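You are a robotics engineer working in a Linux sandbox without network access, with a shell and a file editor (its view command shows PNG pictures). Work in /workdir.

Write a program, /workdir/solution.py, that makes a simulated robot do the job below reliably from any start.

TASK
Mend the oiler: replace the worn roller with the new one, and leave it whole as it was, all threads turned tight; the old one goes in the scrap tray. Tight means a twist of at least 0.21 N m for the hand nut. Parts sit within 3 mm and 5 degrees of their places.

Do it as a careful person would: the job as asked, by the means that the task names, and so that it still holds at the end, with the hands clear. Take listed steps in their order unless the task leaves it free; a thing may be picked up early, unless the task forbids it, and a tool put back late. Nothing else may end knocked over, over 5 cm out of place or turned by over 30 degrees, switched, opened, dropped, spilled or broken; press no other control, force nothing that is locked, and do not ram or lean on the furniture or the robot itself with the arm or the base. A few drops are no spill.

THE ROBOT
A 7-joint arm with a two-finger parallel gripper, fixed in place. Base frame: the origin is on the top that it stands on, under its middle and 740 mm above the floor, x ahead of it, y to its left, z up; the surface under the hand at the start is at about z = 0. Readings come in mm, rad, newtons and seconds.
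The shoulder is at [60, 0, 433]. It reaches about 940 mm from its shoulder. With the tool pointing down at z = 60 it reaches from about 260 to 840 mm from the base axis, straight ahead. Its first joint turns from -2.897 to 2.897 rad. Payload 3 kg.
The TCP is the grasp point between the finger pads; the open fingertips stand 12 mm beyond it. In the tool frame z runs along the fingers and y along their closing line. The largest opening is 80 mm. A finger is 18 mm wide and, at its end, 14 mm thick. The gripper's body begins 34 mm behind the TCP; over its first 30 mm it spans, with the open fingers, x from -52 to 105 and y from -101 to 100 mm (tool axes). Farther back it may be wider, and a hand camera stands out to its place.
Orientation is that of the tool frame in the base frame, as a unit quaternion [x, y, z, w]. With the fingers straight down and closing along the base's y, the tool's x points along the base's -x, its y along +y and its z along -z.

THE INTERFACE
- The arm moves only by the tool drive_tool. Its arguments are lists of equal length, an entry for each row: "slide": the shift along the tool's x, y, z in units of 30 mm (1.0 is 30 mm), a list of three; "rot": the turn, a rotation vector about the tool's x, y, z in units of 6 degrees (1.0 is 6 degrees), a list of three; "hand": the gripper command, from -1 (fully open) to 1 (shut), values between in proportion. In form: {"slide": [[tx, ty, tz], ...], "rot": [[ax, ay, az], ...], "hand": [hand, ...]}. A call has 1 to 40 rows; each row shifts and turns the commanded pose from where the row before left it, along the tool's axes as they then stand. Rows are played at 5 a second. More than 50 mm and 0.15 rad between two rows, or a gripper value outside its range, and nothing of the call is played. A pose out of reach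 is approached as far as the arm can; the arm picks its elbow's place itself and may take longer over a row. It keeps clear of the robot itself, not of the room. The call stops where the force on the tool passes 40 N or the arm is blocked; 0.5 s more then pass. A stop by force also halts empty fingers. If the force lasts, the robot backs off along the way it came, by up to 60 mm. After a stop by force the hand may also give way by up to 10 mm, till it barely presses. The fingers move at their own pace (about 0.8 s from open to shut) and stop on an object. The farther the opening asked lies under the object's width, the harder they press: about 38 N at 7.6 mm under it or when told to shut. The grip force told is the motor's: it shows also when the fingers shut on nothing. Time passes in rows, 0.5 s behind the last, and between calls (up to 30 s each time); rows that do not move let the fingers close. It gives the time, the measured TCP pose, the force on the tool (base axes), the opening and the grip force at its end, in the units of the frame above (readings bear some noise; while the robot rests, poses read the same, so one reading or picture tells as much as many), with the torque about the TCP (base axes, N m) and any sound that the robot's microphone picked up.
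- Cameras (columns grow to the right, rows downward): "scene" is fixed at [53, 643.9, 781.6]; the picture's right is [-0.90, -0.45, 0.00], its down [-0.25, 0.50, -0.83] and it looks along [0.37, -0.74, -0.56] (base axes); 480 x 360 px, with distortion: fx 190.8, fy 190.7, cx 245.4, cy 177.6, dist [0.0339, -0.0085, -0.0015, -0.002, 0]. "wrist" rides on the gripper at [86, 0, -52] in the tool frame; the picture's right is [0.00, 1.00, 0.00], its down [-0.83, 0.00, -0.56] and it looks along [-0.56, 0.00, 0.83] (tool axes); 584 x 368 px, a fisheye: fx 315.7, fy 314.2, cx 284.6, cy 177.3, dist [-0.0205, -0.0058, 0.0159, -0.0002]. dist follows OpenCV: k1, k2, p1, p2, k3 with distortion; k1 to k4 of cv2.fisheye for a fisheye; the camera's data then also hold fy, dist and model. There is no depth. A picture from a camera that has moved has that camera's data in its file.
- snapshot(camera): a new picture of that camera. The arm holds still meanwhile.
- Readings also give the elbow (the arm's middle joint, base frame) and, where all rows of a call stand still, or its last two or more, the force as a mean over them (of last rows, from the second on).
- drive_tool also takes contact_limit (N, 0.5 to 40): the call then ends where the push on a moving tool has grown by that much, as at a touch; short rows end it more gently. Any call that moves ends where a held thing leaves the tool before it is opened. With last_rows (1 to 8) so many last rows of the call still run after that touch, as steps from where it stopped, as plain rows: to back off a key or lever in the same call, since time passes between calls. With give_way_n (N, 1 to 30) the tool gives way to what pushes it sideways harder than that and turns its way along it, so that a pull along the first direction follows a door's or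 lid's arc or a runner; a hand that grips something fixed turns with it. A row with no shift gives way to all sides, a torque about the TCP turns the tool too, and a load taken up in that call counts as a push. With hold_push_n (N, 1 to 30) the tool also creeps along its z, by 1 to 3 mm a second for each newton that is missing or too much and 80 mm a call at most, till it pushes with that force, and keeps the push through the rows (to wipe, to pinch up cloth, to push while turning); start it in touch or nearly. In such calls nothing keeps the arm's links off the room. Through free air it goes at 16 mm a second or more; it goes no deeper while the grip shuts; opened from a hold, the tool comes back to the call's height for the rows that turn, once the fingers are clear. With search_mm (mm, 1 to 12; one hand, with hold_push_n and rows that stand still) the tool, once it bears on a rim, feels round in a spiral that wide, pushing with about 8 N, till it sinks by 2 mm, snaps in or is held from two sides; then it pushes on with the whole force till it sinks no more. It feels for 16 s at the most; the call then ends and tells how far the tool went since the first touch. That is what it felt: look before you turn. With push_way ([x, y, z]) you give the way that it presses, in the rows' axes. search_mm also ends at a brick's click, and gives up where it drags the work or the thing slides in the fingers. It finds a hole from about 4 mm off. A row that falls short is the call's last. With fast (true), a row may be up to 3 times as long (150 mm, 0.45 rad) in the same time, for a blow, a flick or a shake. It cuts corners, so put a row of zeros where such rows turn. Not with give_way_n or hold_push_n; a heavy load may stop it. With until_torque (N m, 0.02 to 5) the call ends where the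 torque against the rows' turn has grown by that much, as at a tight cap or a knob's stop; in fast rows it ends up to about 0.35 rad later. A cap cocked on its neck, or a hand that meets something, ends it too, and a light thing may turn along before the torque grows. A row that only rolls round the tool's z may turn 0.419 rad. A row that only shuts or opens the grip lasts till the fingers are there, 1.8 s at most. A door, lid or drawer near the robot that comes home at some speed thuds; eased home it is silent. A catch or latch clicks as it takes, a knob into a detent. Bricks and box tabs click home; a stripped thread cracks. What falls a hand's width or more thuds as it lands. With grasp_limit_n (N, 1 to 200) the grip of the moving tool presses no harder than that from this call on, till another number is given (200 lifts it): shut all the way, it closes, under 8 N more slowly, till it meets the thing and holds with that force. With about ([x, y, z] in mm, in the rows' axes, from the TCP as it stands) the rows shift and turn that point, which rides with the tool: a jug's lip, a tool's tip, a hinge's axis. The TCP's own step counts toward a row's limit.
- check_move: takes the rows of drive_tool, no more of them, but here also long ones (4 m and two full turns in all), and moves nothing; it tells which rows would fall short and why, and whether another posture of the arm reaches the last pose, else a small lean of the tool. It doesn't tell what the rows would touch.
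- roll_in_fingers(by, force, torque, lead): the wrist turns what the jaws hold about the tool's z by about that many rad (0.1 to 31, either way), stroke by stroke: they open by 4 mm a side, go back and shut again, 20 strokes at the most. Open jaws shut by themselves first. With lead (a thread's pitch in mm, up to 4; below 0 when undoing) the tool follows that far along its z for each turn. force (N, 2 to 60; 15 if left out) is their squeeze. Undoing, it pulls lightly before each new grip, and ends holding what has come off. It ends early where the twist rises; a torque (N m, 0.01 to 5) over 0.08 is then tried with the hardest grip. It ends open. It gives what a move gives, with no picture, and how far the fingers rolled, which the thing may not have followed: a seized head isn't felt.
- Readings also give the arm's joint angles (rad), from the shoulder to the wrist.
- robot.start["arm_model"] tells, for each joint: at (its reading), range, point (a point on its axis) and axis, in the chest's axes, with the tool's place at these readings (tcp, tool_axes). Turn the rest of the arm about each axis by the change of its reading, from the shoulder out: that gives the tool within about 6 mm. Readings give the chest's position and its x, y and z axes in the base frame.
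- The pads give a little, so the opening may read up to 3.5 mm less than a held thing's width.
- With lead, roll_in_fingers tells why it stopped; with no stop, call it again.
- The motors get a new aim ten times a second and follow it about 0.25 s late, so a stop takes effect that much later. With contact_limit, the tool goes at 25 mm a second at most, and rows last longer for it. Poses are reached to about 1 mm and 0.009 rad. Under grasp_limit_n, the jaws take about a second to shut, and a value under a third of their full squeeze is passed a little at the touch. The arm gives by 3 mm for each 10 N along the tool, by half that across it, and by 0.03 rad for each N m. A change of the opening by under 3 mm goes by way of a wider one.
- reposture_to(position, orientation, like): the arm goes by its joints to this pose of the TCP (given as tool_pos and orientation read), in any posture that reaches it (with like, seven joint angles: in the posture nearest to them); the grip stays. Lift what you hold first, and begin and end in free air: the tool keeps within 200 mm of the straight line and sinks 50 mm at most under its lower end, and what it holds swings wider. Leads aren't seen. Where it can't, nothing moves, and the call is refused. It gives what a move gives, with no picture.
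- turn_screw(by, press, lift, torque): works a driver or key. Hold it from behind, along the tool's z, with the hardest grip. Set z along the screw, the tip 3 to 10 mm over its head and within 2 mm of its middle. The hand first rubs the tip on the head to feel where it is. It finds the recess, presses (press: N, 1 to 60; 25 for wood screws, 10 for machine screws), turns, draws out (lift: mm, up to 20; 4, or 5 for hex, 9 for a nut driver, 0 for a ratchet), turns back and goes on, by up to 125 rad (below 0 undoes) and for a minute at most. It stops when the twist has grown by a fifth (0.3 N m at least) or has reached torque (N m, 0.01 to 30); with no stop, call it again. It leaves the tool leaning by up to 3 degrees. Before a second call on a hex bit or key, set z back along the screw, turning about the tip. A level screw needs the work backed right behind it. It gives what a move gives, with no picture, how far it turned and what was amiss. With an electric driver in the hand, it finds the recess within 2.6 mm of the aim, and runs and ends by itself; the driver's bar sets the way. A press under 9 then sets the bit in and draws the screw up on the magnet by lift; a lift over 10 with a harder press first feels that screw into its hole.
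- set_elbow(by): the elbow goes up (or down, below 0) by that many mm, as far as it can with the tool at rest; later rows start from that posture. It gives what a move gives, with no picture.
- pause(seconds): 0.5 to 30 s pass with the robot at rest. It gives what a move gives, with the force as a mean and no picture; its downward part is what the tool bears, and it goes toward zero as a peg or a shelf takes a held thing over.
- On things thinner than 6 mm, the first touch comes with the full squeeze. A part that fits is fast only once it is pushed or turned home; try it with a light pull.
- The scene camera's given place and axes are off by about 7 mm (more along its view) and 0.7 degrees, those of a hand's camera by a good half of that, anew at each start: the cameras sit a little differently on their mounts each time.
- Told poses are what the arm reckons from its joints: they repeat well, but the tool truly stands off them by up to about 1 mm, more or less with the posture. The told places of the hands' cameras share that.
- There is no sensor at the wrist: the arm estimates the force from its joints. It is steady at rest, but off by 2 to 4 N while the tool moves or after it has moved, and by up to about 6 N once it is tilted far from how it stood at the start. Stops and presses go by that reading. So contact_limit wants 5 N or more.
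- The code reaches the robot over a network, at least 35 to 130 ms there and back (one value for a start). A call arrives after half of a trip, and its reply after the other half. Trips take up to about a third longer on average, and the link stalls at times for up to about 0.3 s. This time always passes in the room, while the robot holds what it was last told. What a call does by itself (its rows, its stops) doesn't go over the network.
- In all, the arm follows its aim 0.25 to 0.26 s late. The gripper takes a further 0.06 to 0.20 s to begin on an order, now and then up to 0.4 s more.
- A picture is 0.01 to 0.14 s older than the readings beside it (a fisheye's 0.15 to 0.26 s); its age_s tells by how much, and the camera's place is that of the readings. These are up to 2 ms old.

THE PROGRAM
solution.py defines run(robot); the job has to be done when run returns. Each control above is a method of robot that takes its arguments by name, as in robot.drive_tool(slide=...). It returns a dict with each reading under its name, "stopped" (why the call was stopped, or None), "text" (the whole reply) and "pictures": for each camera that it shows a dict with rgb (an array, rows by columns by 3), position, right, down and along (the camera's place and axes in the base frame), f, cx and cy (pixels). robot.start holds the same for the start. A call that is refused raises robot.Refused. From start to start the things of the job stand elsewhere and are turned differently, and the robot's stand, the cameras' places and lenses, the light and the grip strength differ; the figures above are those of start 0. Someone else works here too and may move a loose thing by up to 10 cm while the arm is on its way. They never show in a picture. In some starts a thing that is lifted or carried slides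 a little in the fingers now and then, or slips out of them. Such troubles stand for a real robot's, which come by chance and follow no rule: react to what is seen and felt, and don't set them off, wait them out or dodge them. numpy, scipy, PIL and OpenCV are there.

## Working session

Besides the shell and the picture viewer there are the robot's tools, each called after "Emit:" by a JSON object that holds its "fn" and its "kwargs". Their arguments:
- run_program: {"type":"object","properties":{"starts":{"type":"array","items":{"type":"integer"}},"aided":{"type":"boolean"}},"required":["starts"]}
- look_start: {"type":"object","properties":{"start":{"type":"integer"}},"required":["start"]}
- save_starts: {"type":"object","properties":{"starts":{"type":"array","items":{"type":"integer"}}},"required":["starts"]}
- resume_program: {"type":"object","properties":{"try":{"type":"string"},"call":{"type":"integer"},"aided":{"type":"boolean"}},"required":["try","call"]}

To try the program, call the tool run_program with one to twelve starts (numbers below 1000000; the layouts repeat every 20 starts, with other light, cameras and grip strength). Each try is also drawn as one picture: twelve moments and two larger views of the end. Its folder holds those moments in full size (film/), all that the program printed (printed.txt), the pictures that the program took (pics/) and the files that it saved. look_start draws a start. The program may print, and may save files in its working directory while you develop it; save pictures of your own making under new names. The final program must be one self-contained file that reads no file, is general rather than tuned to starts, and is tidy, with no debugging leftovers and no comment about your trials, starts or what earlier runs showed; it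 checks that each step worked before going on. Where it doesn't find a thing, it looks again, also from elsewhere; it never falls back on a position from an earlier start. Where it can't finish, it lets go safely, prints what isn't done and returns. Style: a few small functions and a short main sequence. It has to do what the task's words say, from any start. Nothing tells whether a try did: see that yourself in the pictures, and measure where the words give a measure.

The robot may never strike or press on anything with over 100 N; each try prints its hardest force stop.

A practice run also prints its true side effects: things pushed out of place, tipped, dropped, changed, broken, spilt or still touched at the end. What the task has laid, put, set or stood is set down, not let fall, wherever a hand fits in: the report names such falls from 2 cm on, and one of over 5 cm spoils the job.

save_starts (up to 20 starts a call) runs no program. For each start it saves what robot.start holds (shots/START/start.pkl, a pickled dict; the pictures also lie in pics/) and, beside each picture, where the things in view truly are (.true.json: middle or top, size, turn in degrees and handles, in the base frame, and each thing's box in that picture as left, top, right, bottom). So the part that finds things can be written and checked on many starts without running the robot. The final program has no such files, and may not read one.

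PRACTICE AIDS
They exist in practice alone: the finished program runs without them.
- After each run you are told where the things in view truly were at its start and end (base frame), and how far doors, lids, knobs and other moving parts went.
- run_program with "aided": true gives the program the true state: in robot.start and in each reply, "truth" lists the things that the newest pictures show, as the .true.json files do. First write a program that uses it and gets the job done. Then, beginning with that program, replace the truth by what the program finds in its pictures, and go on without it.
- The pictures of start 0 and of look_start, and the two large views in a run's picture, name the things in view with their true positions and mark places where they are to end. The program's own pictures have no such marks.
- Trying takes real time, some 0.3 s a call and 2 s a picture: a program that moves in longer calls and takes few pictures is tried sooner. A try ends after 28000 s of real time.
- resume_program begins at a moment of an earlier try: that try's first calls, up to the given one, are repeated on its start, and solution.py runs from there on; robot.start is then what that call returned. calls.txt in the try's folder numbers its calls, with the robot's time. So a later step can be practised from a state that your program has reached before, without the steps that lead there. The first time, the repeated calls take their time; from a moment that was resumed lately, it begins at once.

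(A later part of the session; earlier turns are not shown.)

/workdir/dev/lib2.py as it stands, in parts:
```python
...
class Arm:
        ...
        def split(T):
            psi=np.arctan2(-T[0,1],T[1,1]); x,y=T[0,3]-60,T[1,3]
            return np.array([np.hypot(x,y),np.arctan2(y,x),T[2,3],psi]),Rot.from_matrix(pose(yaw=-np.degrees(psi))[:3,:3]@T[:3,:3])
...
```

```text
truly, at the end (base frame, mm): new roller middle [345.0, 361.0, 21.0], turned -24.0 degrees; pressure roller middle [550.0, 245.0, 79.0], turned 0.0 degrees; oil bar middle [550.0, 245.0, 126.0], turned 0.0 degrees; hand nut middle [470.0, 245.0, 122.0], turned 0.0 degrees; hand nut middle [630.0, 245.0, 122.0], turned 0.0 degrees; worn roller middle [550.0, 245.0, 37.0], turned 0.0 degrees; scrap tray top [825.0, 335.0, 4.0], turned -3.0 degrees; scrap tray middle [825.0, 335.0, 18.0], turned -3.0 degrees; leaflet middle [450.0, 563.0, 133.0], turned -4.0 degrees
.1   1.54 -0.08]   
       PIC 2
  10.3 drive n11  [552.2, 240.6, 383.0] F [-0.1, -0.6, -0.2] gap 79.9 0.1 q [ 0.87  0.11 -0.3   2.08 -0.45  1.1  -1.14]   
       PIC 3
  13.3 drive n11  [553.0, 241.5, 381.9] F [-0.2, -0.6, -0.2] gap 79.9 0.0 q [ 0.83 -0.08 -0.39  2.45 -0.28  0.34 -2.74]   
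       PIC 4
  14.9 drive n4  [581.9, 243.8, 251.9] F [-1.1, -0.2, -0.2] gap 79.9 0.0 q [ 0.82  0.33 -0.38  2.19  0.16  0.56 -2.91]   
       PIC 5
  18.5 drive n15  [546.5, 283.0, 208.4] F [-0.9, -2.2, -0.7] gap 79.9 0.1 q [ 1.47  0.78 -0.88  1.93  0.09  0.99 -1.08]   
       PIC 6
  22.2 drive n15  [515.4, 230.6, 240.0] F [1.1, -0.5, -0.6] gap 79.9 0.0 q [ 1.6   0.47 -1.1   2.33  0.68  0.7  -0.28]   
       PIC 7
  25.0 drive n11  [545.0, 247.9, 236.1] F [0.3, -1.3, -0.6] gap 79.9 0.0 q [ 1.52  0.67 -1.13  2.14  0.99  0.99  0.71]   
       PIC 8
== calibrate [] real 40
   FIX [ 0.73  3.47  0.06  0.28  0.59 -0.3 ] OILER [550.46 245.51  -0.33   0.32  -0.03   0.05]
       locate ROLLER [345.02 360.57  20.86 156.42  -0.07  -0.04] moved [-6.4  -0.07 -0.14 -0.04 -0.07 -0.03] q 0.84
       locate TRAY [826.74 340.    -0.47 178.22  -0.07  -0.07] moved [-4.51 -1.16 -0.47 -0.07 -0.07  0.85] q 0.78
   LOOSE {'new roller': array([345.02, 360.57,  20.86, 156.42,  -0.07,  -0.04]), 'scrap tray': array([826.74, 340.  ,  -0.47, 178.22,  -0.07,  -0.07])}
  35.1 drive n20  [349.2, 363.2, 271.7] F [-0.7, -0.6, -0.3] gap 79.9 0.0 q [ 1.84  0.41 -0.98  2.15  0.32  1.25 -0.26]   
       PIC 9
       locate ROLLER [345.35 362.64  21.01 156.45   0.02   0.02] moved [-0.05  0.16  0.01  0.02  0.02  0.05] q 0.82
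       check: would fall short: row 2, 3, 4 (row 2: the arm is stretched; short by 21.0 mm and 0.017 rad; no clear posture reaches the last pose from here)
       check: would fall short: row 2, 3, 4 (row 2: the arm is stretched; short by 12.0 mm and 0.017 rad; no clear posture reaches the last pose from here)
       check: would fall short: row 2, 3, 4 (row 2: the arm is stretched; short by 12.0 mm and 0.017 rad; no clear posture reaches the last pose from here)
       check: would fall short: row 3, 4 (row 3: the arm is stretched; short by 61.0 mm and 0.07 rad; no clear posture reaches the last pose from here; it does with
  39.5 drive n15  [762.8, 304.4, 261.5] F [-0.5, 0.0, -1.8] gap 79.9 0.0 q [ 0.65  1.25 -0.72  0.61  0.66  1.59 -0.17]   
       PIC 10
       locate TRAY [826.11 336.7   -0.17 177.52  -0.02  -0.15] moved [-0.49  1.17 -0.17 -0.15 -0.02  0.05] q 0.72
END real 63 cpu 8

start 9: the program ran to its end; ended at 47 s after 44 calls; force stops 0; side effects: none; picture: runs/011_start9/film.png
truly, at the start (base frame, mm): new roller middle [228.0, 683.0, 21.0], turned -17.0 degrees; pressure roller middle [245.0, 400.0, 79.0], turned -90.0 degrees; oil bar middle [245.0, 400.0, 126.0], turned -90.0 degrees; hand nut middle [245.0, 480.0, 122.0], turned -90.0 degrees; hand nut middle [245.0, 320.0, 122.0], turned -90.0 degrees; worn roller middle [245.0, 400.0, 37.0], turned -90.0 degrees; scrap tray top [335.0, 125.0, 4.0], turned -93.0 degrees; leaflet middle [520.0, 377.0, 133.0], turned -88.0 degrees; scrap tray middle [335.0, 125.0, 18.0], turned -93.0 degrees
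truly, at the end (base frame, mm): new roller middle [228.0, 683.0, 21.0], turned -17.0 degrees; oil bar middle [245.0, 400.0, 126.0], turned -90.0 degrees; hand nut middle [245.0, 480.0, 122.0], turned -90.0 degrees; hand nut middle [245.0, 320.0, 122.0], turned -90.0 degrees; scrap tray top [335.0, 125.0, 4.0], turned -93.0 degrees
 240.4] F [0.3, 1.3, 0.0] gap 80.0 0.1 q [ 1.55 -0.07 -0.41  2.74 -0.06  0.46  0.23]   
       PIC 9
  32.0 drive n10  [234.8, 395.6, 234.5] F [1.7, -1.3, -0.4] gap 80.0 0.0 q [ 1.49  0.06 -0.36  2.59  0.36  0.55  1.09]   
       PIC 10
== calibrate [] real 51
   FIX [-2.03  3.75  0.59 -0.33 -0.16 -0.12] OILER [244.85 399.14   0.09  90.03   0.08  -0.01]
       locate ROLLER [227.56 684.1   20.86 162.59   0.02  -0.07] moved [-1.25  0.96 -0.14 -0.07  0.02 -0.27] q 0.9
       locate TRAY [335.1  120.79  -0.16  86.51   0.08  -0.02] moved [-4.46 -0.75 -0.16 -0.02  0.08 -0.13] q 0.68
   LOOSE {'new roller': array([227.56, 684.1 ,  20.86, 162.59,   0.02,  -0.07]), 'scrap tray': array([335.1 , 120.79,  -0.16,  86.51,   0.08,  -0.02])}
       check: would fall short: row 4, 5 (row 4: the arm is stretched; short by 13.0 mm and 0.07 rad; no clear posture reaches the last pose from here; it does with
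  44.3 drive n18  [229.3, 686.1, 271.5] F [0.8, 0.0, -0.8] gap 80.0 0.0 q [ 1.43  1.26 -0.39  0.44  0.34  1.91 -0.07]   
       PIC 11
       locate ROLLER [228.52 682.39  21.2  162.81   0.05  -0.07] moved [ 0.64  0.07  0.2  -0.07  0.05 -0.03] q 0.79
       check: would fall short: row 1, 2, 3, 4, 5 (row 1: joint 4 at its end (1 is at the shoulder); short by 155.0 mm and 0.192 rad; another posture of the arm rea
       check: would fall short: row 1, 2, 3, 4, 5 (row 1: joint 4 at its end (1 is at the shoulder); short by 156.0 mm and 0.192 rad; another posture of the arm rea
       check: would fall short: row 1, 2, 3, 4, 5 (row 1: joint 4 at its end (1 is at the shoulder); short by 159.0 mm and 0.209 rad; another posture of the arm rea
       check: would fall short: row 1, 2, 3, 4, 5 (row 1: joint 4 at its end (1 is at the shoulder); short by 163.0 mm and 0.209 rad; another posture of the arm rea
       check: would fall short: row 1, 2, 3, 4, 5, 6 (row 1: joint 4 at its end (1 is at the shoulder); short by 133.0 mm and 0.157 rad; no clear posture reaches th
       check: would fall short: row 1, 2, 3, 4, 5, 6 (row 1: joint 4 at its end (1 is at the shoulder); short by 139.0 mm and 0.157 rad; no clear posture reaches th
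       check: would fall short: row 1, 2, 3, 4, 5, 6 (row 1: joint 4 at its end (1 is at the shoulder); short by 136.0 mm and 0.192 rad; another posture of the arm 
       PIC 12
  46.7 drive n21  [229.2, 686.1, 271.5] F [0.8, 0.0, -0.7] gap 80.0 0.1 q [ 1.43  1.26 -0.39  0.44  0.34  1.91 -0.07]  OUT 
FAIL the arm was stopped on its way
END real 76 cpu 7

start 10: the program ran to its end; ended at 41 s after 35 calls; force stops 0; side effects: none; picture: runs/011_start10/film.png
truly, at the start (base frame, mm): new roller middle [341.0, 709.0, 21.0], turned 120.0 degrees; pressure roller middle [245.0, 400.0, 79.0], turned -90.0 degrees; oil bar middle [245.0, 400.0, 126.0], turned -90.0 degrees; hand nut middle [245.0, 480.0, 122.0], turned -90.0 degrees; hand nut middle [245.0, 320.0, 122.0], turned -90.0 degrees; worn roller middle [245.0, 400.0, 37.0], turned -90.0 degrees; scrap tray top [335.0, 125.0, 4.0], turned -93.0 degrees; pawl middle [-30.0, 380.0, 14.0], turned -89.0 degrees
truly, at the end (base frame, mm): new roller middle [341.0, 709.0, 21.0], turned 120.0 degrees; pressure roller middle [245.0, 400.0, 79.0], turned -90.0 degrees; oil bar middle [245.0, 400.0, 126.0], turned -90.0 degrees; hand nut middle [245.0, 480.0, 122.0], turned -90.0 degrees; hand nut middle [245.0, 320.0, 122.0], turned -90.0 degrees; worn roller middle [245.0, 400.0, 37.0], turned -90.0 degrees; scrap tray top [335.0, 125.0, 4.0], turned -93.0 degrees; scrap tray middle [335.0, 125.0, 18.0], turned -93.0 degrees; leaflet middle [613.0, 429.0, 133.0], turned -102.0 degrees
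0.79 -0.22  0.18  2.44  0.53  1.09  1.03]   
       PIC 1
   6.7 drive n11  [243.5, 392.7, 382.3] F [-0.1, -0.5, 0.2] gap 80.1 0.1 q [ 0.87 -0.02  0.26  2.18  0.01  1.42 -0.  ]   
       PIC 2
   9.8 drive n11  [245.6, 392.9, 382.4] F [-0.3, -2.1, -1.2] gap 80.1 0.0 q [ 1.02 -0.22  0.25  2.46 -0.44  1.05 -1.1 ]   
       PIC 3
  12.8 drive n11  [245.6, 395.6, 381.9] F [0.3, -0.4, -1.4] gap 80.1 0.0 q [ 1.31 -0.42 -0.22  2.79 -0.44  0.37 -2.62]   
       PIC 4
  14.4 drive n4  [267.7, 415.5, 251.1] F [0.0, -0.7, 0.0] gap 80.1 0.0 q [ 1.41  0.06 -0.29  2.57 -0.02  0.44 -2.79]   
       PIC 5
  18.3 drive n15  [216.3, 422.5, 209.0] F [0.1, -1.3, 0.0] gap 80.1 0.1 q [ 1.74  0.31 -0.37  2.33 -0.48  0.93 -0.61]   
       PIC 6
  22.1 drive n15  [224.0, 363.4, 240.2] F [-0.2, 1.1, -1.9] gap 80.1 0.1 q [ 1.53 -0.06 -0.4   2.74 -0.05  0.46  0.23]   
       PIC 7
  25.2 drive n11  [235.7, 396.1, 236.0] F [0.9, 0.2, -0.5] gap 80.1 0.0 q [ 1.47  0.06 -0.34  2.59  0.36  0.56  1.09]   
       PIC 8
== calibrate [] real 41
   FIX [ 3.39 -0.66  0.94 -0.13  0.14 -0.43] OILER [245.4  399.28  -0.06  90.19   0.07  -0.07]
       locate ROLLER [341.84 707.64  21.16 120.46  -0.07   0.05] moved [-6.25  1.22  0.16  0.05 -0.07  0.3 ] q 0.86
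       locate TRAY [338.51 121.47  -0.3   87.62   0.    -0.06] moved [-4.89 -2.48 -0.3  -0.06  0.    0.32] q 0.62
   LOOSE {'new roller': array([341.84, 707.64,  21.16, 120.46,  -0.07,   0.05]), 'scrap tray': array([338.51, 121.47,  -0.3 ,  87.62,   0.  ,  -0.06])}
       check: would fall short: row 4, 5 (row 4: the arm is stretched; short by 59.0 mm and 0.244 rad; no clear posture reaches the last pose from here)
       check: would fall short: row 4, 5 (row 4: the arm is stretched; short by 48.0 mm and 0.209 rad; no clear posture reaches the last pose from here; it does wit
       check: would fall short: row 4, 5 (row 4: the arm is stretched; short by 51.0 mm and 0.209 rad; no clear posture reaches the last pose from here; it does wit
  34.9 drive n16  [331.3, 679.2, 172.0] F [1.2, -0.3, 0.3] gap 80.1 0.0 q [ 1.26  1.02 -0.11  1.12  0.1   1.18 -0.04]   
       PIC 9
       locate ROLLER [341.23 708.35  20.86 119.98   0.04  -0.13] moved [-5.89  1.08 -0.14 -0.13  0.04 -0.02] q 0.92
  41.0 drive n24  [356.8, 123.9, 174.2] F [0.9, 1.2, 0.7] gap 80.1 0.2 q [ 0.93  0.17 -0.5   2.65  0.12  0.8  -0.1 ]   
       PIC 10
       locate TRAY [335.62 124.85  -0.42  87.21  -0.16   0.05] moved [-0.32  0.71 -0.42  0.05 -0.16 -0.14] q 0.67
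END real 63 cpu 8

start 11: the program ran to its end; ended at 47 s after 36 calls; force stops 0; side effects: none; picture: runs/011_start11/film.png
truly, at the start (base frame, mm): new roller middle [695.0, 139.0, 21.0], turned 64.0 degrees; pressure roller middle [385.0, 39.0, 79.0], turned -135.0 degrees; oil bar middle [385.0, 39.0, 126.0], turned -135.0 degrees; hand nut middle [442.0, 95.0, 122.0], turned -135.0 degrees; hand nut middle [329.0, -18.0, 122.0], turned -135.0 degrees; worn roller middle [385.0, 39.0, 37.0], turned -135.0 degrees; scrap tray top [255.0, -219.0, 4.0], turned -138.0 degrees; leaflet middle [582.0, -249.0, 133.0], turned -127.0 degrees
truly, at the end (base frame, mm): new roller middle [695.0, 139.0, 21.0], turned 64.0 degrees; pressure roller middle [385.0, 39.0, 79.0], turned -135.0 degrees; oil bar middle [385.0, 39.0, 126.0], turned -135.0 degrees; hand nut middle [329.0, -18.0, 122.0], turned -135.0 degrees; worn roller middle [385.0, 39.0, 37.0], turned -135.0 degrees; scrap tray top [255.0, -219.0, 4.0], turned -138.0 degrees; scrap tray middle [255.0, -219.0, 18.0], turned -138.0 degrees; leaflet middle [582.0, -249.0, 133.0], turned -127.0 degrees
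 -0.19  1.14 -1.07]   
       PIC 2
       locate oiler [386.58  37.24  -8.32  44.81   0.11  -0.21] moved [-0.26  1.88 -8.32 -0.21  0.11 -0.15] q 0.75
   4.8 drive n1  [483.9, 33.7, 449.9] F [-0.1, -2.3, 0.6] gap 80.0 0.1 q [ 0.19 -0.34 -0.04  2.38 -0.19  1.19 -1.07]   
   9.6 drive n21  [385.9, 38.9, 381.6] F [-1.2, -0.4, 1.3] gap 80.0 0.0 q [-0.14 -0.56  0.04  2.75  0.49  1.14  1.02]   
       PIC 3
  12.5 drive n11  [385.4, 37.3, 382.3] F [-0.5, -2.7, 1.3] gap 80.0 0.1 q [ 0.07 -0.34  0.04  2.52  0.01  1.4  -0.01]   
       PIC 4
  15.4 drive n11  [386.4, 35.9, 381.9] F [0.7, -2.0, -0.3] gap 80.0 0.0 q [ 0.29 -0.56  0.03  2.75 -0.45  1.13 -1.06]   
       PIC 5
  18.3 drive n11  [387.8, 37.8, 381.8] F [-0.6, -0.6, 2.1] gap 80.0 0.1 q [ 0.61 -1.   -0.61  3.03 -0.94  0.75 -2.32]   
       PIC 6
  19.8 drive n4  [416.1, 30.4, 251.9] F [-1.9, -1.2, 1.8] gap 80.0 0.0 q [ 0.91 -0.34 -0.96  2.87 -0.69  0.48 -2.33]   
       PIC 7
  23.4 drive n15  [396.7, 78.6, 208.6] F [0.1, -4.1, 0.4] gap 80.0 0.0 q [ 0.78  0.09 -0.37  2.64 -0.57  0.89 -0.45]   
       PIC 8
  27.2 drive n15  [348.7, 39.3, 239.6] F [0.1, -2.6, 0.3] gap 80.0 0.0 q [ 0.71 -0.45 -0.78  3.03 -0.66  0.53  0.63]   
       PIC 9
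  30.1 drive n11  [383.4, 46.9, 236.1] F [-0.8, -2.0, 1.3] gap 80.0 0.1 q [ 0.77 -0.3  -0.77  2.94 -0.08  0.47  1.38]   
       PIC 10
== calibrate [] real 49
   FIX [-0.01  0.82 -7.31 -0.55  0.25  0.37] OILER [385.47  38.96   0.23  44.84   0.    -0.05]
       locate ROLLER [697.05 138.95  20.91  63.95  -0.02  -0.1 ] moved [-6.26  1.18 -0.09 -0.1  -0.02 -0.01] q 0.88
       locate TRAY [ 298.99 -209.76   -0.05   90.35   -0.03   -0.03] moved [-9.16  9.63 -0.05 -0.03 -0.03 -1.27] q 0.14
       locate TRAY [ 252.35 -218.62   -0.5    41.93   -0.16    0.02] moved [-3.8  -0.57 -0.5   0.02 -0.16  0.3 ] q 0.7
   LOOSE {'new roller': array([697.05, 138.95,  20.91,  63.95,  -0.02,  -0.1 ]), 'scrap tray': array([ 252.35, -218.62,   -0.5 ,   41.93,   -0.16,    0.02])}
  39.6 drive n18  [715.4, 141.6, 173.7] F [-0.5, -4.0, 1.2] gap 80.0 0.0 q [ 0.53  1.09 -0.53  1.1   0.44  1.52 -0.19]   
       PIC 11
       locate ROLLER [696.61 139.64  21.68  63.53  -0.05  -0.03] moved [-1.27  0.21  0.68 -0.03 -0.05 -0.01] q 0.83
  46.5 drive n28  [262.2, -231.6, 165.6] F [-2.2, -1.8, 0.9] gap 80.0 0.1 q [ 1.1  -0.36 -2.07  2.68 -0.47  0.83  0.34]   
       PIC 12
       locate TRAY [ 254.61 -220.56    1.08   41.95    0.01   -0.05] moved [-0.13  1.45  1.08 -0.05  0.01 -0.04] q 0.75
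END real 75 cpu 8

start 12: the program ran to its end; ended at 38 s after 35 calls; force stops 0; side effects: none; picture: runs/011_start12/film.png
truly, at the start (base frame, mm): new roller middle [400.0, 272.0, 21.0], turned -147.0 degrees; pressure roller middle [534.0, 244.0, 79.0], turned 45.0 degrees; oil bar middle [534.0, 244.0, 126.0], turned 45.0 degrees; hand nut middle [477.0, 187.0, 122.0], turned 45.0 degrees; hand nut middle [590.0, 301.0, 122.0], turned 45.0 degrees; worn roller middle [534.0, 244.0, 37.0], turned 45.0 degrees; scrap tray top [665.0, 502.0, 4.0], turned 42.0 degrees; leaflet middle [331.0, 525.0, 133.0], turned 37.0 degrees
truly, at the end (base frame, mm): new roller middle [400.0, 272.0, 21.0], turned -147.0 degrees; pressure roller middle [534.0, 244.0, 79.0], turned 45.0 degrees; oil bar middle [534.0, 244.0, 126.0], turned 45.0 degrees; hand nut middle [477.0, 187.0, 122.0], turned 45.0 degrees; hand nut middle [590.0, 301.0, 122.0], turned 45.0 degrees; worn roller middle [534.0, 244.0, 37.0], turned 45.0 degrees; scrap tray top [665.0, 502.0, 4.0], turned 42.0 degrees; scrap tray middle [665.0, 502.0, 18.0], turned 42.0 degrees; leaflet middle [331.0, 525.0, 133.0], turned 37.0 degrees
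 1.1, -0.5] gap 80.0 0.0 q [ 0.61  0.07 -0.26  2.12  0.5   1.1   1.09]   
       PIC 1
   7.1 drive n11  [534.6, 243.9, 382.8] F [-0.3, 0.4, 0.3] gap 80.0 0.0 q [ 0.66  0.28 -0.21  1.79  0.04  1.52 -0.04]   
       PIC 2
  10.0 drive n11  [536.1, 243.0, 382.5] F [-0.6, -0.6, 1.2] gap 80.0 0.1 q [ 0.67  0.07 -0.08  2.12 -0.48  1.1  -1.11]   
       PIC 3
  12.8 drive n11  [537.0, 244.5, 382.6] F [0.6, -2.1, -0.1] gap 80.0 0.1 q [ 0.7  -0.12 -0.23  2.49 -0.28  0.34 -2.74]   
       PIC 4
  14.3 drive n4  [566.1, 248.2, 251.9] F [-0.6, -0.5, 0.8] gap 80.0 0.1 q [ 0.7   0.29 -0.24  2.23  0.07  0.55 -2.85]   
       PIC 5
  18.1 drive n15  [530.5, 285.9, 208.8] F [0.6, -0.6, 2.1] gap 80.0 0.0 q [ 1.36  0.65 -0.72  1.98 -0.1   0.97 -0.95]   
       PIC 6
  21.8 drive n15  [499.3, 233.8, 240.4] F [0.2, 0.4, -0.9] gap 80.0 0.0 q [ 1.44  0.3  -0.92  2.39  0.42  0.6  -0.11]   
       PIC 7
  24.5 drive n10  [529.8, 251.7, 236.1] F [-1.5, -0.6, 0.1] gap 80.0 0.0 q [ 1.41  0.49 -0.96  2.21  0.81  0.84  0.81]   
       PIC 8
== calibrate [] real 42
   FIX [-4.67  0.16 -0.53 -0.05  0.44  0.01] OILER [534.1  244.29  -0.78  44.89   0.01  -0.07]
       locate ROLLER [401.59 274.78  21.15  32.33  -0.1    0.21] moved [ 4.18 -0.32  0.15  0.21 -0.1  -0.  ] q 0.8
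       locate TRAY [669.82 503.15  -0.19  41.32   0.06  -0.21] moved [ 3.91 -1.25 -0.19 -0.21  0.07 -0.21] q 0.74
   LOOSE {'new roller': array([401.59, 274.78,  21.15,  32.33,  -0.1 ,   0.21]), 'scrap tray': array([669.82, 503.15,  -0.19,  41.32,   0.06,  -0.21])}
  34.2 drive n19  [415.1, 285.1, 173.1] F [-0.4, 0.6, 1.4] gap 80.0 0.1 q [ 1.37  0.54 -0.69  2.18  0.39  1.04 -0.28]   
       PIC 9
       locate ROLLER [401.26 273.25  21.51  32.58  -0.18   0.01] moved [-1.38  0.36  0.51  0.01 -0.18 -0.1 ] q 0.82
       check: would fall short: row 2, 3 (row 2: the arm is stretched; short by 100.0 mm and 0.0 rad; no clear posture reaches the last pose from here)
       check: would fall short: row 2, 3 (row 2: the arm is stretched; short by 89.0 mm and 0.0 rad; no clear posture reaches the last pose from here)
       check: would fall short: row 2, 3 (row 2: the arm is stretched; short by 93.0 mm and 0.0 rad; no clear posture reaches the last pose from here)
  37.7 drive n11  [645.0, 484.4, 171.2] F [-0.1, -0.1, 3.0] gap 80.0 0.0 q [ 0.91  1.25 -0.5   0.78  0.48  1.37 -0.14]   
       PIC 10
       locate TRAY [665.12 502.6    0.11  41.89  -0.18   0.01] moved [-1.37 -0.31  0.11  0.01 -0.18 -0.  ] q 0.74
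END real 71 cpu 8

start 13: the program ran to its end; ended at 41 s after 36 calls; force stops 0; side effects: none; picture: runs/011_start13/film.png
truly, at the start (base frame, mm): new roller middle [454.0, -270.0, 21.0], turned 132.0 degrees; pressure roller middle [562.0, -216.0, 79.0], turned -45.0 degrees; oil bar middle [562.0, -216.0, 126.0], turned -45.0 degrees; hand nut middle [506.0, -159.0, 122.0], turned -45.0 degrees; hand nut middle [619.0, -272.0, 122.0], turned -45.0 degrees; worn roller middle [562.0, -216.0, 37.0], turned -45.0 degrees; scrap tray top [820.0, -346.0, 4.0], turned -48.0 degrees; leaflet middle [842.0, -65.0, 133.0], turned -39.0 degrees
truly, at the end (base frame, mm): new roller middle [454.0, -270.0, 21.0], turned 132.0 degrees; pressure roller middle [562.0, -216.0, 79.0], turned -45.0 degrees; oil bar middle [562.0, -216.0, 126.0], turned -45.0 degrees; hand nut middle [506.0, -159.0, 122.0], turned -45.0 degrees; hand nut middle [619.0, -272.0, 122.0], turned -45.0 degrees; worn roller middle [562.0, -216.0, 37.0], turned -45.0 degrees; scrap tray top [820.0, -346.0, 4.0], turned -48.0 degrees; scrap tray middle [820.0, -346.0, 18.0], turned -48.0 degrees; leaflet middle [842.0, -65.0, 133.0], turned -39.0 degrees
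9 drive n11  [558.8, -215.2, 380.9] F [-1.5, -0.8, 0.2] gap 80.0 0.1 q [-0.24  0.1  -0.04  2.09 -0.48  1.1  -1.11]   
       PIC 3
  15.0 drive n11  [560.6, -216.1, 381.9] F [-0.7, 0.1, -0.1] gap 80.0 0.0 q [-0.22 -0.09 -0.19  2.46 -0.26  0.34 -2.76]   
       PIC 4
  16.6 drive n4  [581.9, -234.9, 252.3] F [-1.3, 0.7, -1.2] gap 80.0 0.0 q [-0.26  0.3  -0.16  2.2   0.03  0.56 -2.82]   
       PIC 5
  20.4 drive n15  [589.8, -183.5, 208.8] F [-1.6, 0.0, -1.4] gap 80.0 0.1 q [ 0.36  0.62 -0.6   1.94 -0.19  1.   -0.89]   
       PIC 6
  24.3 drive n15  [528.3, -193.5, 240.2] F [-0.2, -1.5, -0.9] gap 80.0 0.0 q [ 0.4   0.28 -0.77  2.37  0.36  0.6  -0.07]   
       PIC 7
  27.4 drive n11  [563.2, -204.8, 235.4] F [-1.0, 0.6, -1.4] gap 80.0 0.1 q [ 0.4   0.46 -0.83  2.18  0.72  0.81  0.87]   
       PIC 8
== calibrate [] real 42
   FIX [-1.67  0.3  -0.81 -0.39  0.05 -0.15] OILER [ 562.38 -215.56   -0.4   -44.86   -0.03    0.  ]
       locate ROLLER [ 454.46 -271.32   20.63  131.82   -0.03    0.04] moved [-0.19 -2.07 -0.37  0.04 -0.03 -0.47] q 0.87
       locate TRAY [ 823.4  -347.53   -0.6   132.32   -0.04    0.06] moved [-5.09  0.68 -0.6   0.06 -0.04  0.19] q 0.75
   LOOSE {'new roller': array([ 454.46, -271.32,   20.63,  131.82,   -0.03,    0.04]), 'scrap tray': array([ 823.4 , -347.53,   -0.6 ,  132.32,   -0.04,    0.06])}
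  36.6 drive n16  [469.5, -281.4, 172.8] F [-2.6, -0.4, 0.6] gap 80.0 0.0 q [ 0.04  0.63 -0.66  2.02  0.41  1.12 -0.29]   
       PIC 9
       locate ROLLER [ 454.02 -270.48   21.28  131.66    0.24    0.21] moved [ 2.89 -0.43  0.28  0.21  0.24 -0.56] q 0.84
       check: would fall short: row 2, 3 (row 2: the arm is stretched; short by 157.0 mm and 0.07 rad; no clear posture reaches the last pose from here)
       check: would fall short: row 2, 3 (row 2: the arm is stretched; short by 146.0 mm and 0.07 rad; no clear posture reaches the last pose from here)
       check: would fall short: row 2, 3, 4 (row 2: the arm is stretched; short by 15.0 mm and 0.0 rad; no clear posture reaches the last pose from here)
       check: would fall short: row 2, 3 (row 2: the arm is stretched; short by 48.0 mm and 0.035 rad; no clear posture reaches the last pose from here; it does wit
  40.9 drive n12  [757.0, -315.4, 261.1] F [-2.1, -0.1, 0.8] gap 80.0 0.0 q [-0.25  1.18 -0.49  0.65  0.44  1.54 -0.12]   
       PIC 10
       locate TRAY [ 823.72 -344.46   -1.21  132.11   -0.02   -0.07] moved [-1.37 -2.01 -1.21 -0.07 -0.02  0.12] q 0.69
END real 72 cpu 8

start 16: the program ran to its end; ended at 63 s after 48 calls; force stops 0; side effects: none; picture: runs/011_start16/film.png
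truly, at the start (base frame, mm): new roller middle [347.0, 272.0, 21.0], turned -171.0 degrees; pressure roller middle [322.0, 456.0, 79.0], turned 45.0 degrees; oil bar middle [322.0, 456.0, 126.0], turned 45.0 degrees; hand nut middle [265.0, 400.0, 122.0], turned 45.0 degrees; hand nut middle [378.0, 513.0, 122.0], turned 45.0 degrees; worn roller middle [322.0, 456.0, 37.0], turned 45.0 degrees; scrap tray top [452.0, 714.0, 4.0], turned 42.0 degrees; pawl middle [530.0, 276.0, 14.0], turned 46.0 degrees
truly, at the end (base frame, mm): new roller middle [347.0, 272.0, 21.0], turned -171.0 degrees; pressure roller middle [322.0, 456.0, 79.0], turned 45.0 degrees; oil bar middle [322.0, 456.0, 126.0], turned 45.0 degrees; hand nut middle [265.0, 400.0, 122.0], turned 45.0 degrees; hand nut middle [378.0, 513.0, 122.0], turned 45.0 degrees; worn roller middle [322.0, 456.0, 37.0], turned 45.0 degrees; scrap tray top [452.0, 714.0, 4.0], turned 42.0 degrees; scrap tray middle [452.0, 714.0, 18.0], turned 42.0 degrees; leaflet middle [195.0, 728.0, 133.0], turned 47.0 degrees
, 1.0, 3.0] gap 79.9 0.1 q [0.62 0.06 0.31 2.14 0.47 1.09 1.12]   
       PIC 8
  29.6 drive n11  [319.3, 456.9, 381.3] F [1.1, 1.3, 3.7] gap 79.9 0.1 q [ 0.67  0.27  0.42  1.82 -0.09  1.51  0.07]   
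       PIC 9
  32.7 drive n11  [320.4, 457.6, 381.2] F [-1.5, -1.9, 1.6] gap 79.9 0.1 q [ 0.65  0.06  0.54  2.15 -0.52  1.1  -1.08]   
       PIC 10
  35.8 drive n11  [320.3, 459.8, 381.8] F [-0.2, -0.7, 2.0] gap 79.9 0.1 q [ 0.79 -0.14  0.27  2.52 -0.12  0.32 -2.86]   
       PIC 11
  37.5 drive n4  [343.4, 478.8, 250.3] F [0.4, 0.1, 2.1] gap 79.9 0.1 q [ 0.81  0.28  0.23  2.26 -0.18  0.54 -2.67]   
       PIC 12
  41.5 drive n15  [292.2, 491.6, 208.6] F [1.1, -0.2, 3.0] gap 79.9 0.0 q [ 1.4   0.5  -0.14  1.99 -0.49  1.05 -0.68]   
       PIC 13
  45.4 drive n15  [295.9, 430.4, 240.1] F [-0.3, -0.8, 1.3] gap 79.9 0.1 q [ 1.26  0.16 -0.18  2.43  0.05  0.56  0.15]   
       PIC 14
  48.6 drive n11  [310.3, 462.5, 235.2] F [0.7, 1.0, 2.3] gap 79.9 0.1 q [ 1.33  0.28 -0.28  2.27  0.4   0.67  1.08]   
       PIC 15
== calibrate [] real 76
   FIX [ 2.04 -0.69 -6.4   0.02 -0.66  0.37] OILER [321.78 455.93  -1.27  44.93   0.01  -0.01]
       locate ROLLER [346.67 271.13  20.38   9.5   -0.01  -0.02] moved [-2.45  1.   -0.62 -0.02 -0.01  0.12] q 0.87
       locate TRAY [453.15 714.88  -0.39  41.91   0.22  -0.11] moved [ 4.73 -1.28 -0.39 -0.11  0.22 -0.18] q 0.75
   LOOSE {'new roller': array([346.67, 271.13,  20.38,   9.5 ,  -0.01,  -0.02]), 'scrap tray': array([453.15, 714.88,  -0.39,  41.91,   0.22,  -0.11])}
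  57.5 drive n15  [358.6, 283.2, 172.8] F [0.9, 1.4, 2.0] gap 79.9 0.0 q [ 1.09  0.35 -0.32  2.35  0.14  0.92 -0.11]   
       PIC 16
       locate ROLLER [347.44 272.09  20.61   9.2    0.     0.06] moved [-2.96 -0.3  -0.39  0.06  0.    0.23] q 0.82
       check: would fall short: row 3, 4 (row 3: the arm is stretched; short by 146.0 mm and 0.087 rad; no clear posture reaches the last pose from here)
       check: would fall short: row 3, 4 (row 3: the arm is stretched; short by 132.0 mm and 0.07 rad; no clear posture reaches the last pose from here)
       check: would fall short: row 3, 4 (row 3: the arm is stretched; short by 132.0 mm and 0.07 rad; no clear posture reaches the last pose from here)
  62.5 drive n16  [418.1, 656.2, 256.7] F [0.0, 1.5, 2.1] gap 79.9 0.0 q [ 1.16  1.   -0.16  0.95  0.14  1.38 -0.05]   
       PIC 17
       locate TRAY [453.73 714.61  -0.55  41.71   0.06   0.02] moved [ 1.91 -1.4  -0.55  0.02  0.06 -0.15] q 0.72
END real 97 cpu 8

start 17: the program ran to its end; ended at 42 s after 35 calls; force stops 0; side effects: none; picture: runs/011_start17/film.png
truly, at the start (base frame, mm): new roller middle [368.0, 273.0, 21.0], turned 179.0 degrees; pressure roller middle [450.0, 145.0, 79.0], turned 0.0 degrees; oil bar middle [450.0, 145.0, 126.0], turned 0.0 degrees; hand nut middle [370.0, 145.0, 122.0], turned 0.0 degrees; hand nut middle [530.0, 145.0, 122.0], turned 0.0 degrees; worn roller middle [450.0, 145.0, 37.0], turned 0.0 degrees; scrap tray top [725.0, 235.0, 4.0], turned -3.0 degrees; leaflet middle [354.0, 454.0, 133.0], turned 7.0 degrees; scrap tray middle [725.0, 235.0, 18.0], turned -3.0 degrees
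truly, at the end (base frame, mm): new roller middle [368.0, 273.0, 21.0], turned 179.0 degrees; pressure roller middle [450.0, 145.0, 79.0], turned 0.0 degrees; oil bar middle [450.0, 145.0, 126.0], turned 0.0 degrees; hand nut middle [370.0, 145.0, 122.0], turned 0.0 degrees; hand nut middle [530.0, 145.0, 122.0], turned 0.0 degrees; worn roller middle [450.0, 145.0, 37.0], turned 0.0 degrees; scrap tray top [725.0, 235.0, 4.0], turned -3.0 degrees; scrap tray middle [725.0, 235.0, 18.0], turned -3.0 degrees; leaflet middle [354.0, 454.0, 133.0], turned 7.0 degrees
29 -0.15  2.52  0.44  1.05  1.09]   
       PIC 1
   7.7 drive n11  [445.9, 143.7, 381.8] F [0.8, -0.3, -0.2] gap 80.0 0.1 q [ 0.47 -0.08 -0.11  2.25 -0.01  1.41  0.01]   
       PIC 2
  10.8 drive n11  [446.2, 143.2, 381.5] F [-2.6, 0.3, 0.4] gap 80.0 0.1 q [ 0.62 -0.28 -0.1   2.52 -0.52  1.09 -1.03]   
       PIC 3
  13.8 drive n11  [448.5, 144.9, 382.0] F [-0.7, 0.8, 0.7] gap 80.0 0.0 q [ 0.8  -0.55 -0.52  2.82 -0.74  0.46 -2.42]   
       PIC 4
  15.5 drive n4  [478.3, 144.0, 252.3] F [0.5, -0.7, 1.1] gap 80.0 0.0 q [ 1.09 -0.   -0.76  2.65 -0.07  0.42 -2.75]   
       PIC 5
  19.3 drive n15  [446.8, 186.0, 209.7] F [-1.4, 0.4, -0.2] gap 80.0 0.1 q [ 1.3   0.32 -0.68  2.4  -0.37  0.88 -0.67]   
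       PIC 6
  23.2 drive n15  [410.6, 136.7, 241.3] F [-1.0, -0.8, -1.8] gap 80.0 0.1 q [ 1.11 -0.16 -0.8   2.8  -0.26  0.47  0.37]   
       PIC 7
  26.2 drive n11  [442.9, 151.6, 236.0] F [-1.1, 0.8, 0.1] gap 80.0 0.0 q [ 1.09  0.   -0.73  2.66  0.34  0.54  1.1 ]   
       PIC 8
== calibrate [] real 41
   FIX [-1.17  4.14  2.06  0.39  0.36 -0.41] OILER [449.77 144.49  -1.38   0.45   0.    -0.02]
       locate ROLLER [368.   272.42  20.68 179.4    0.09   0.07] moved [-1.52 -0.09 -0.32  0.07  0.09 -0.05] q 0.79
       locate TRAY [726.38 236.77  -0.55 177.92  -0.01  -0.11] moved [-5.62 -0.96 -0.55 -0.11 -0.01  0.56] q 0.76
   LOOSE {'new roller': array([368.  , 272.42,  20.68, 179.4 ,   0.09,   0.07]), 'scrap tray': array([726.38, 236.77,  -0.55, 177.92,  -0.01,  -0.11])}
  36.6 drive n22  [359.4, 265.3, 370.8] F [-0.6, -1.4, 0.1] gap 80.0 0.0 q [ 1.44 -0.12 -0.7   2.29 -0.06  1.4   0.06]   
       PIC 9
       locate ROLLER [367.03 272.85  20.94 179.61  -0.01  -0.08] moved [ 2.67 -0.31 -0.06 -0.08 -0.01 -0.02] q 0.81
       check: would fall short: row 3, 4 (row 3: the arm is stretched; short by 19.0 mm and 0.017 rad; no clear posture reaches the last pose from here; it does wit
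       check: would fall short: row 3, 4 (row 3: the arm is stretched; short by 5.0 mm and 0.0 rad; no clear posture reaches the last pose from here; it does with t
       check: would fall short: row 2, 3 (row 2: the arm is stretched; short by 8.0 mm and 0.0 rad; no clear posture reaches the last pose from here; it does with t
  41.5 drive n17  [695.2, 223.7, 172.6] F [-0.2, -0.4, 0.0] gap 80.0 0.0 q [ 0.85  0.95 -0.66  1.48  0.6   1.11 -0.31]   
       PIC 10
       locate TRAY [725.82 234.38   0.05 177.33   0.07   0.15] moved [1.63 1.27 0.05 0.15 0.07 0.04] q 0.73
END real 67 cpu 8

start 19: the program ran to its end; ended at 44 s after 36 calls; force stops 0; side effects: none; picture: runs/011_start19/film.png
truly, at the start (base frame, mm): new roller middle [251.0, 456.0, 21.0], turned 70.0 degrees; pressure roller middle [550.0, 245.0, 79.0], turned 0.0 degrees; oil bar middle [550.0, 245.0, 126.0], turned 0.0 degrees; hand nut middle [470.0, 245.0, 122.0], turned 0.0 degrees; hand nut middle [630.0, 245.0, 122.0], turned 0.0 degrees; worn roller middle [550.0, 245.0, 37.0], turned 0.0 degrees; scrap tray top [825.0, 335.0, 4.0], turned -3.0 degrees; leaflet middle [585.0, 566.0, 133.0], turned 5.0 degrees; pawl middle [569.0, -30.0, 14.0], turned 1.0 degrees
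truly, at the end (base frame, mm): new roller middle [251.0, 456.0, 21.0], turned 70.0 degrees; pressure roller middle [550.0, 245.0, 79.0], turned 0.0 degrees; oil bar middle [550.0, 245.0, 126.0], turned 0.0 degrees; hand nut middle [470.0, 245.0, 122.0], turned 0.0 degrees; hand nut middle [630.0, 245.0, 122.0], turned 0.0 degrees; worn roller middle [550.0, 245.0, 37.0], turned 0.0 degrees; scrap tray top [825.0, 335.0, 4.0], turned -3.0 degrees; scrap tray middle [825.0, 335.0, 18.0], turned -3.0 degrees; leaflet middle [585.0, 566.0, 133.0], turned 5.0 degrees
4 -0.01  1.53  0.01]   
       PIC 2
  10.6 drive n11  [547.6, 241.1, 380.8] F [-0.4, -1.4, 1.0] gap 79.9 0.1 q [ 0.4   0.1   0.19  2.09 -0.51  1.11 -1.09]   
       PIC 3
  13.7 drive n11  [549.7, 243.0, 382.0] F [-1.5, -1.3, -0.9] gap 79.9 0.1 q [ 0.4  -0.08  0.05  2.46 -0.21  0.34 -2.79]   
       PIC 4
  15.7 drive n4  [579.6, 246.0, 251.0] F [-0.7, 0.0, 1.1] gap 79.9 0.1 q [ 0.42  0.31  0.02  2.19 -0.07  0.56 -2.75]   
       PIC 5
  19.6 drive n15  [544.1, 283.8, 208.0] F [-0.2, -1.3, 0.6] gap 79.9 0.0 q [ 1.04  0.57 -0.41  1.93 -0.33  1.02 -0.8 ]   
       PIC 6
  23.5 drive n15  [513.4, 232.1, 239.9] F [-0.6, -0.4, 0.7] gap 79.9 0.1 q [ 1.    0.23 -0.51  2.37  0.21  0.57  0.04]   
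       PIC 7
  26.6 drive n11  [544.1, 249.3, 235.3] F [-0.2, -0.6, -0.1] gap 79.9 0.2 q [ 1.02  0.37 -0.58  2.19  0.57  0.75  0.96]   
       PIC 8
== calibrate [] real 44
   FIX [ 4.16  0.03 -0.28 -0.44 -0.15 -0.27] OILER [549.85 244.45  -1.68   0.35   0.01  -0.02]
       locate ROLLER [249.41 453.56  20.91  70.49  -0.01   0.07] moved [-5.07 -1.2  -0.09  0.07 -0.01  0.01] q 0.83
       locate TRAY [825.85 336.67  -0.32 177.35  -0.12  -0.06] moved [-5.39  0.71 -0.32 -0.06 -0.12 -0.08] q 0.79
   LOOSE {'new roller': array([249.41, 453.56,  20.91,  70.49,  -0.01,   0.07]), 'scrap tray': array([825.85, 336.67,  -0.32, 177.35,  -0.12,  -0.06])}
  37.4 drive n25  [254.7, 470.3, 172.5] F [0.7, -0.7, 1.3] gap 79.9 0.0 q [ 1.36  0.54 -0.19  1.99  0.11  1.07 -0.08]   
       PIC 9
       locate ROLLER [249.81 455.34  20.37  70.85   0.01  -0.2 ] moved [-0.99  0.49 -0.63 -0.2   0.01  0.53] q 0.81
       check: would fall short: row 3, 4, 5 (row 3: the arm is stretched; short by 103.0 mm and 0.105 rad; no clear posture reaches the last pose from here)
       check: would fall short: row 3, 4, 5 (row 3: the arm is stretched; short by 86.0 mm and 0.087 rad; no clear posture reaches the last pose from here)
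       check: would fall short: row 3, 4, 5 (row 3: the arm is stretched; short by 79.0 mm and 0.087 rad; no clear posture reaches the last pose from here)
       check: would fall short: row 4, 5 (row 4: the arm is stretched; short by 83.0 mm and 0.105 rad; no clear posture reaches the last pose from here; it does wit
  43.8 drive n23  [759.1, 304.3, 262.4] F [-0.7, -0.4, 0.6] gap 79.9 0.1 q [ 0.56  1.13 -0.36  0.72  0.32  1.5  -0.1 ]   
       PIC 10
       locate TRAY [824.97 335.93  -1.21 178.91  -0.1   -0.03] moved [-1.27 -0.78 -1.21 -0.03 -0.1   1.45] q 0.71
END real 71 cpu 7
```

```bash
cd /workdir && ls -la --time-style=full-iso runs/011_start*/printed.txt | awk '{print $7,$9}' && cat > dev/rel.py <<'E'
import sys,pickle,cv2,numpy as np
ims=[]
for d in sys.argv[1:]:
    r,c,h=pickle.load(open(d+'/relief.pkl','rb'))
    im=cv2.applyColorMap(np.uint8(np.clip(h,0,255)),cv2.COLORMAP_JET)
    im=cv2.resize(im,None,fx=1.6,fy=1.6,interpolation=cv2.INTER_NEAREST)
    p=(-c/5*1.6); cv2.circle(im,(int(p[1]),int(p[0])),8,(255,255,255),-1)
    cv2.putText(im,d.split('_')[-1],(5,20),0,.7,(255,255,255),2); ims.append(im)
while len(ims)%4: ims.append(ims[0]*0)
cv2.imwrite('pics/rel.png',np.vstack([np.hstack(ims[i:i+4]) for i in range(0,len(ims),4)]))
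E
python3 dev/rel.py runs/011_start*
```

```text
10:31:59.315150670 runs/011_start0/printed.txt
10:31:54.311150895 runs/011_start10/printed.txt
10:31:20.579152410 runs/011_start11/printed.txt
10:31:17.011152570 runs/011_start12/printed.txt
10:31:17.671409100 runs/011_start13/printed.txt
10:32:01.099150590 runs/011_start16/printed.txt
10:31:31.899151902 runs/011_start17/printed.txt
10:31:36.163151710 runs/011_start19/printed.txt
10:31:10.359152869 runs/011_start2/printed.txt
10:32:02.843150512 runs/011_start3/printed.txt
10:31:55.555150839 runs/011_start8/printed.txt
10:31:38.391151610 runs/011_start9/printed.txt
```

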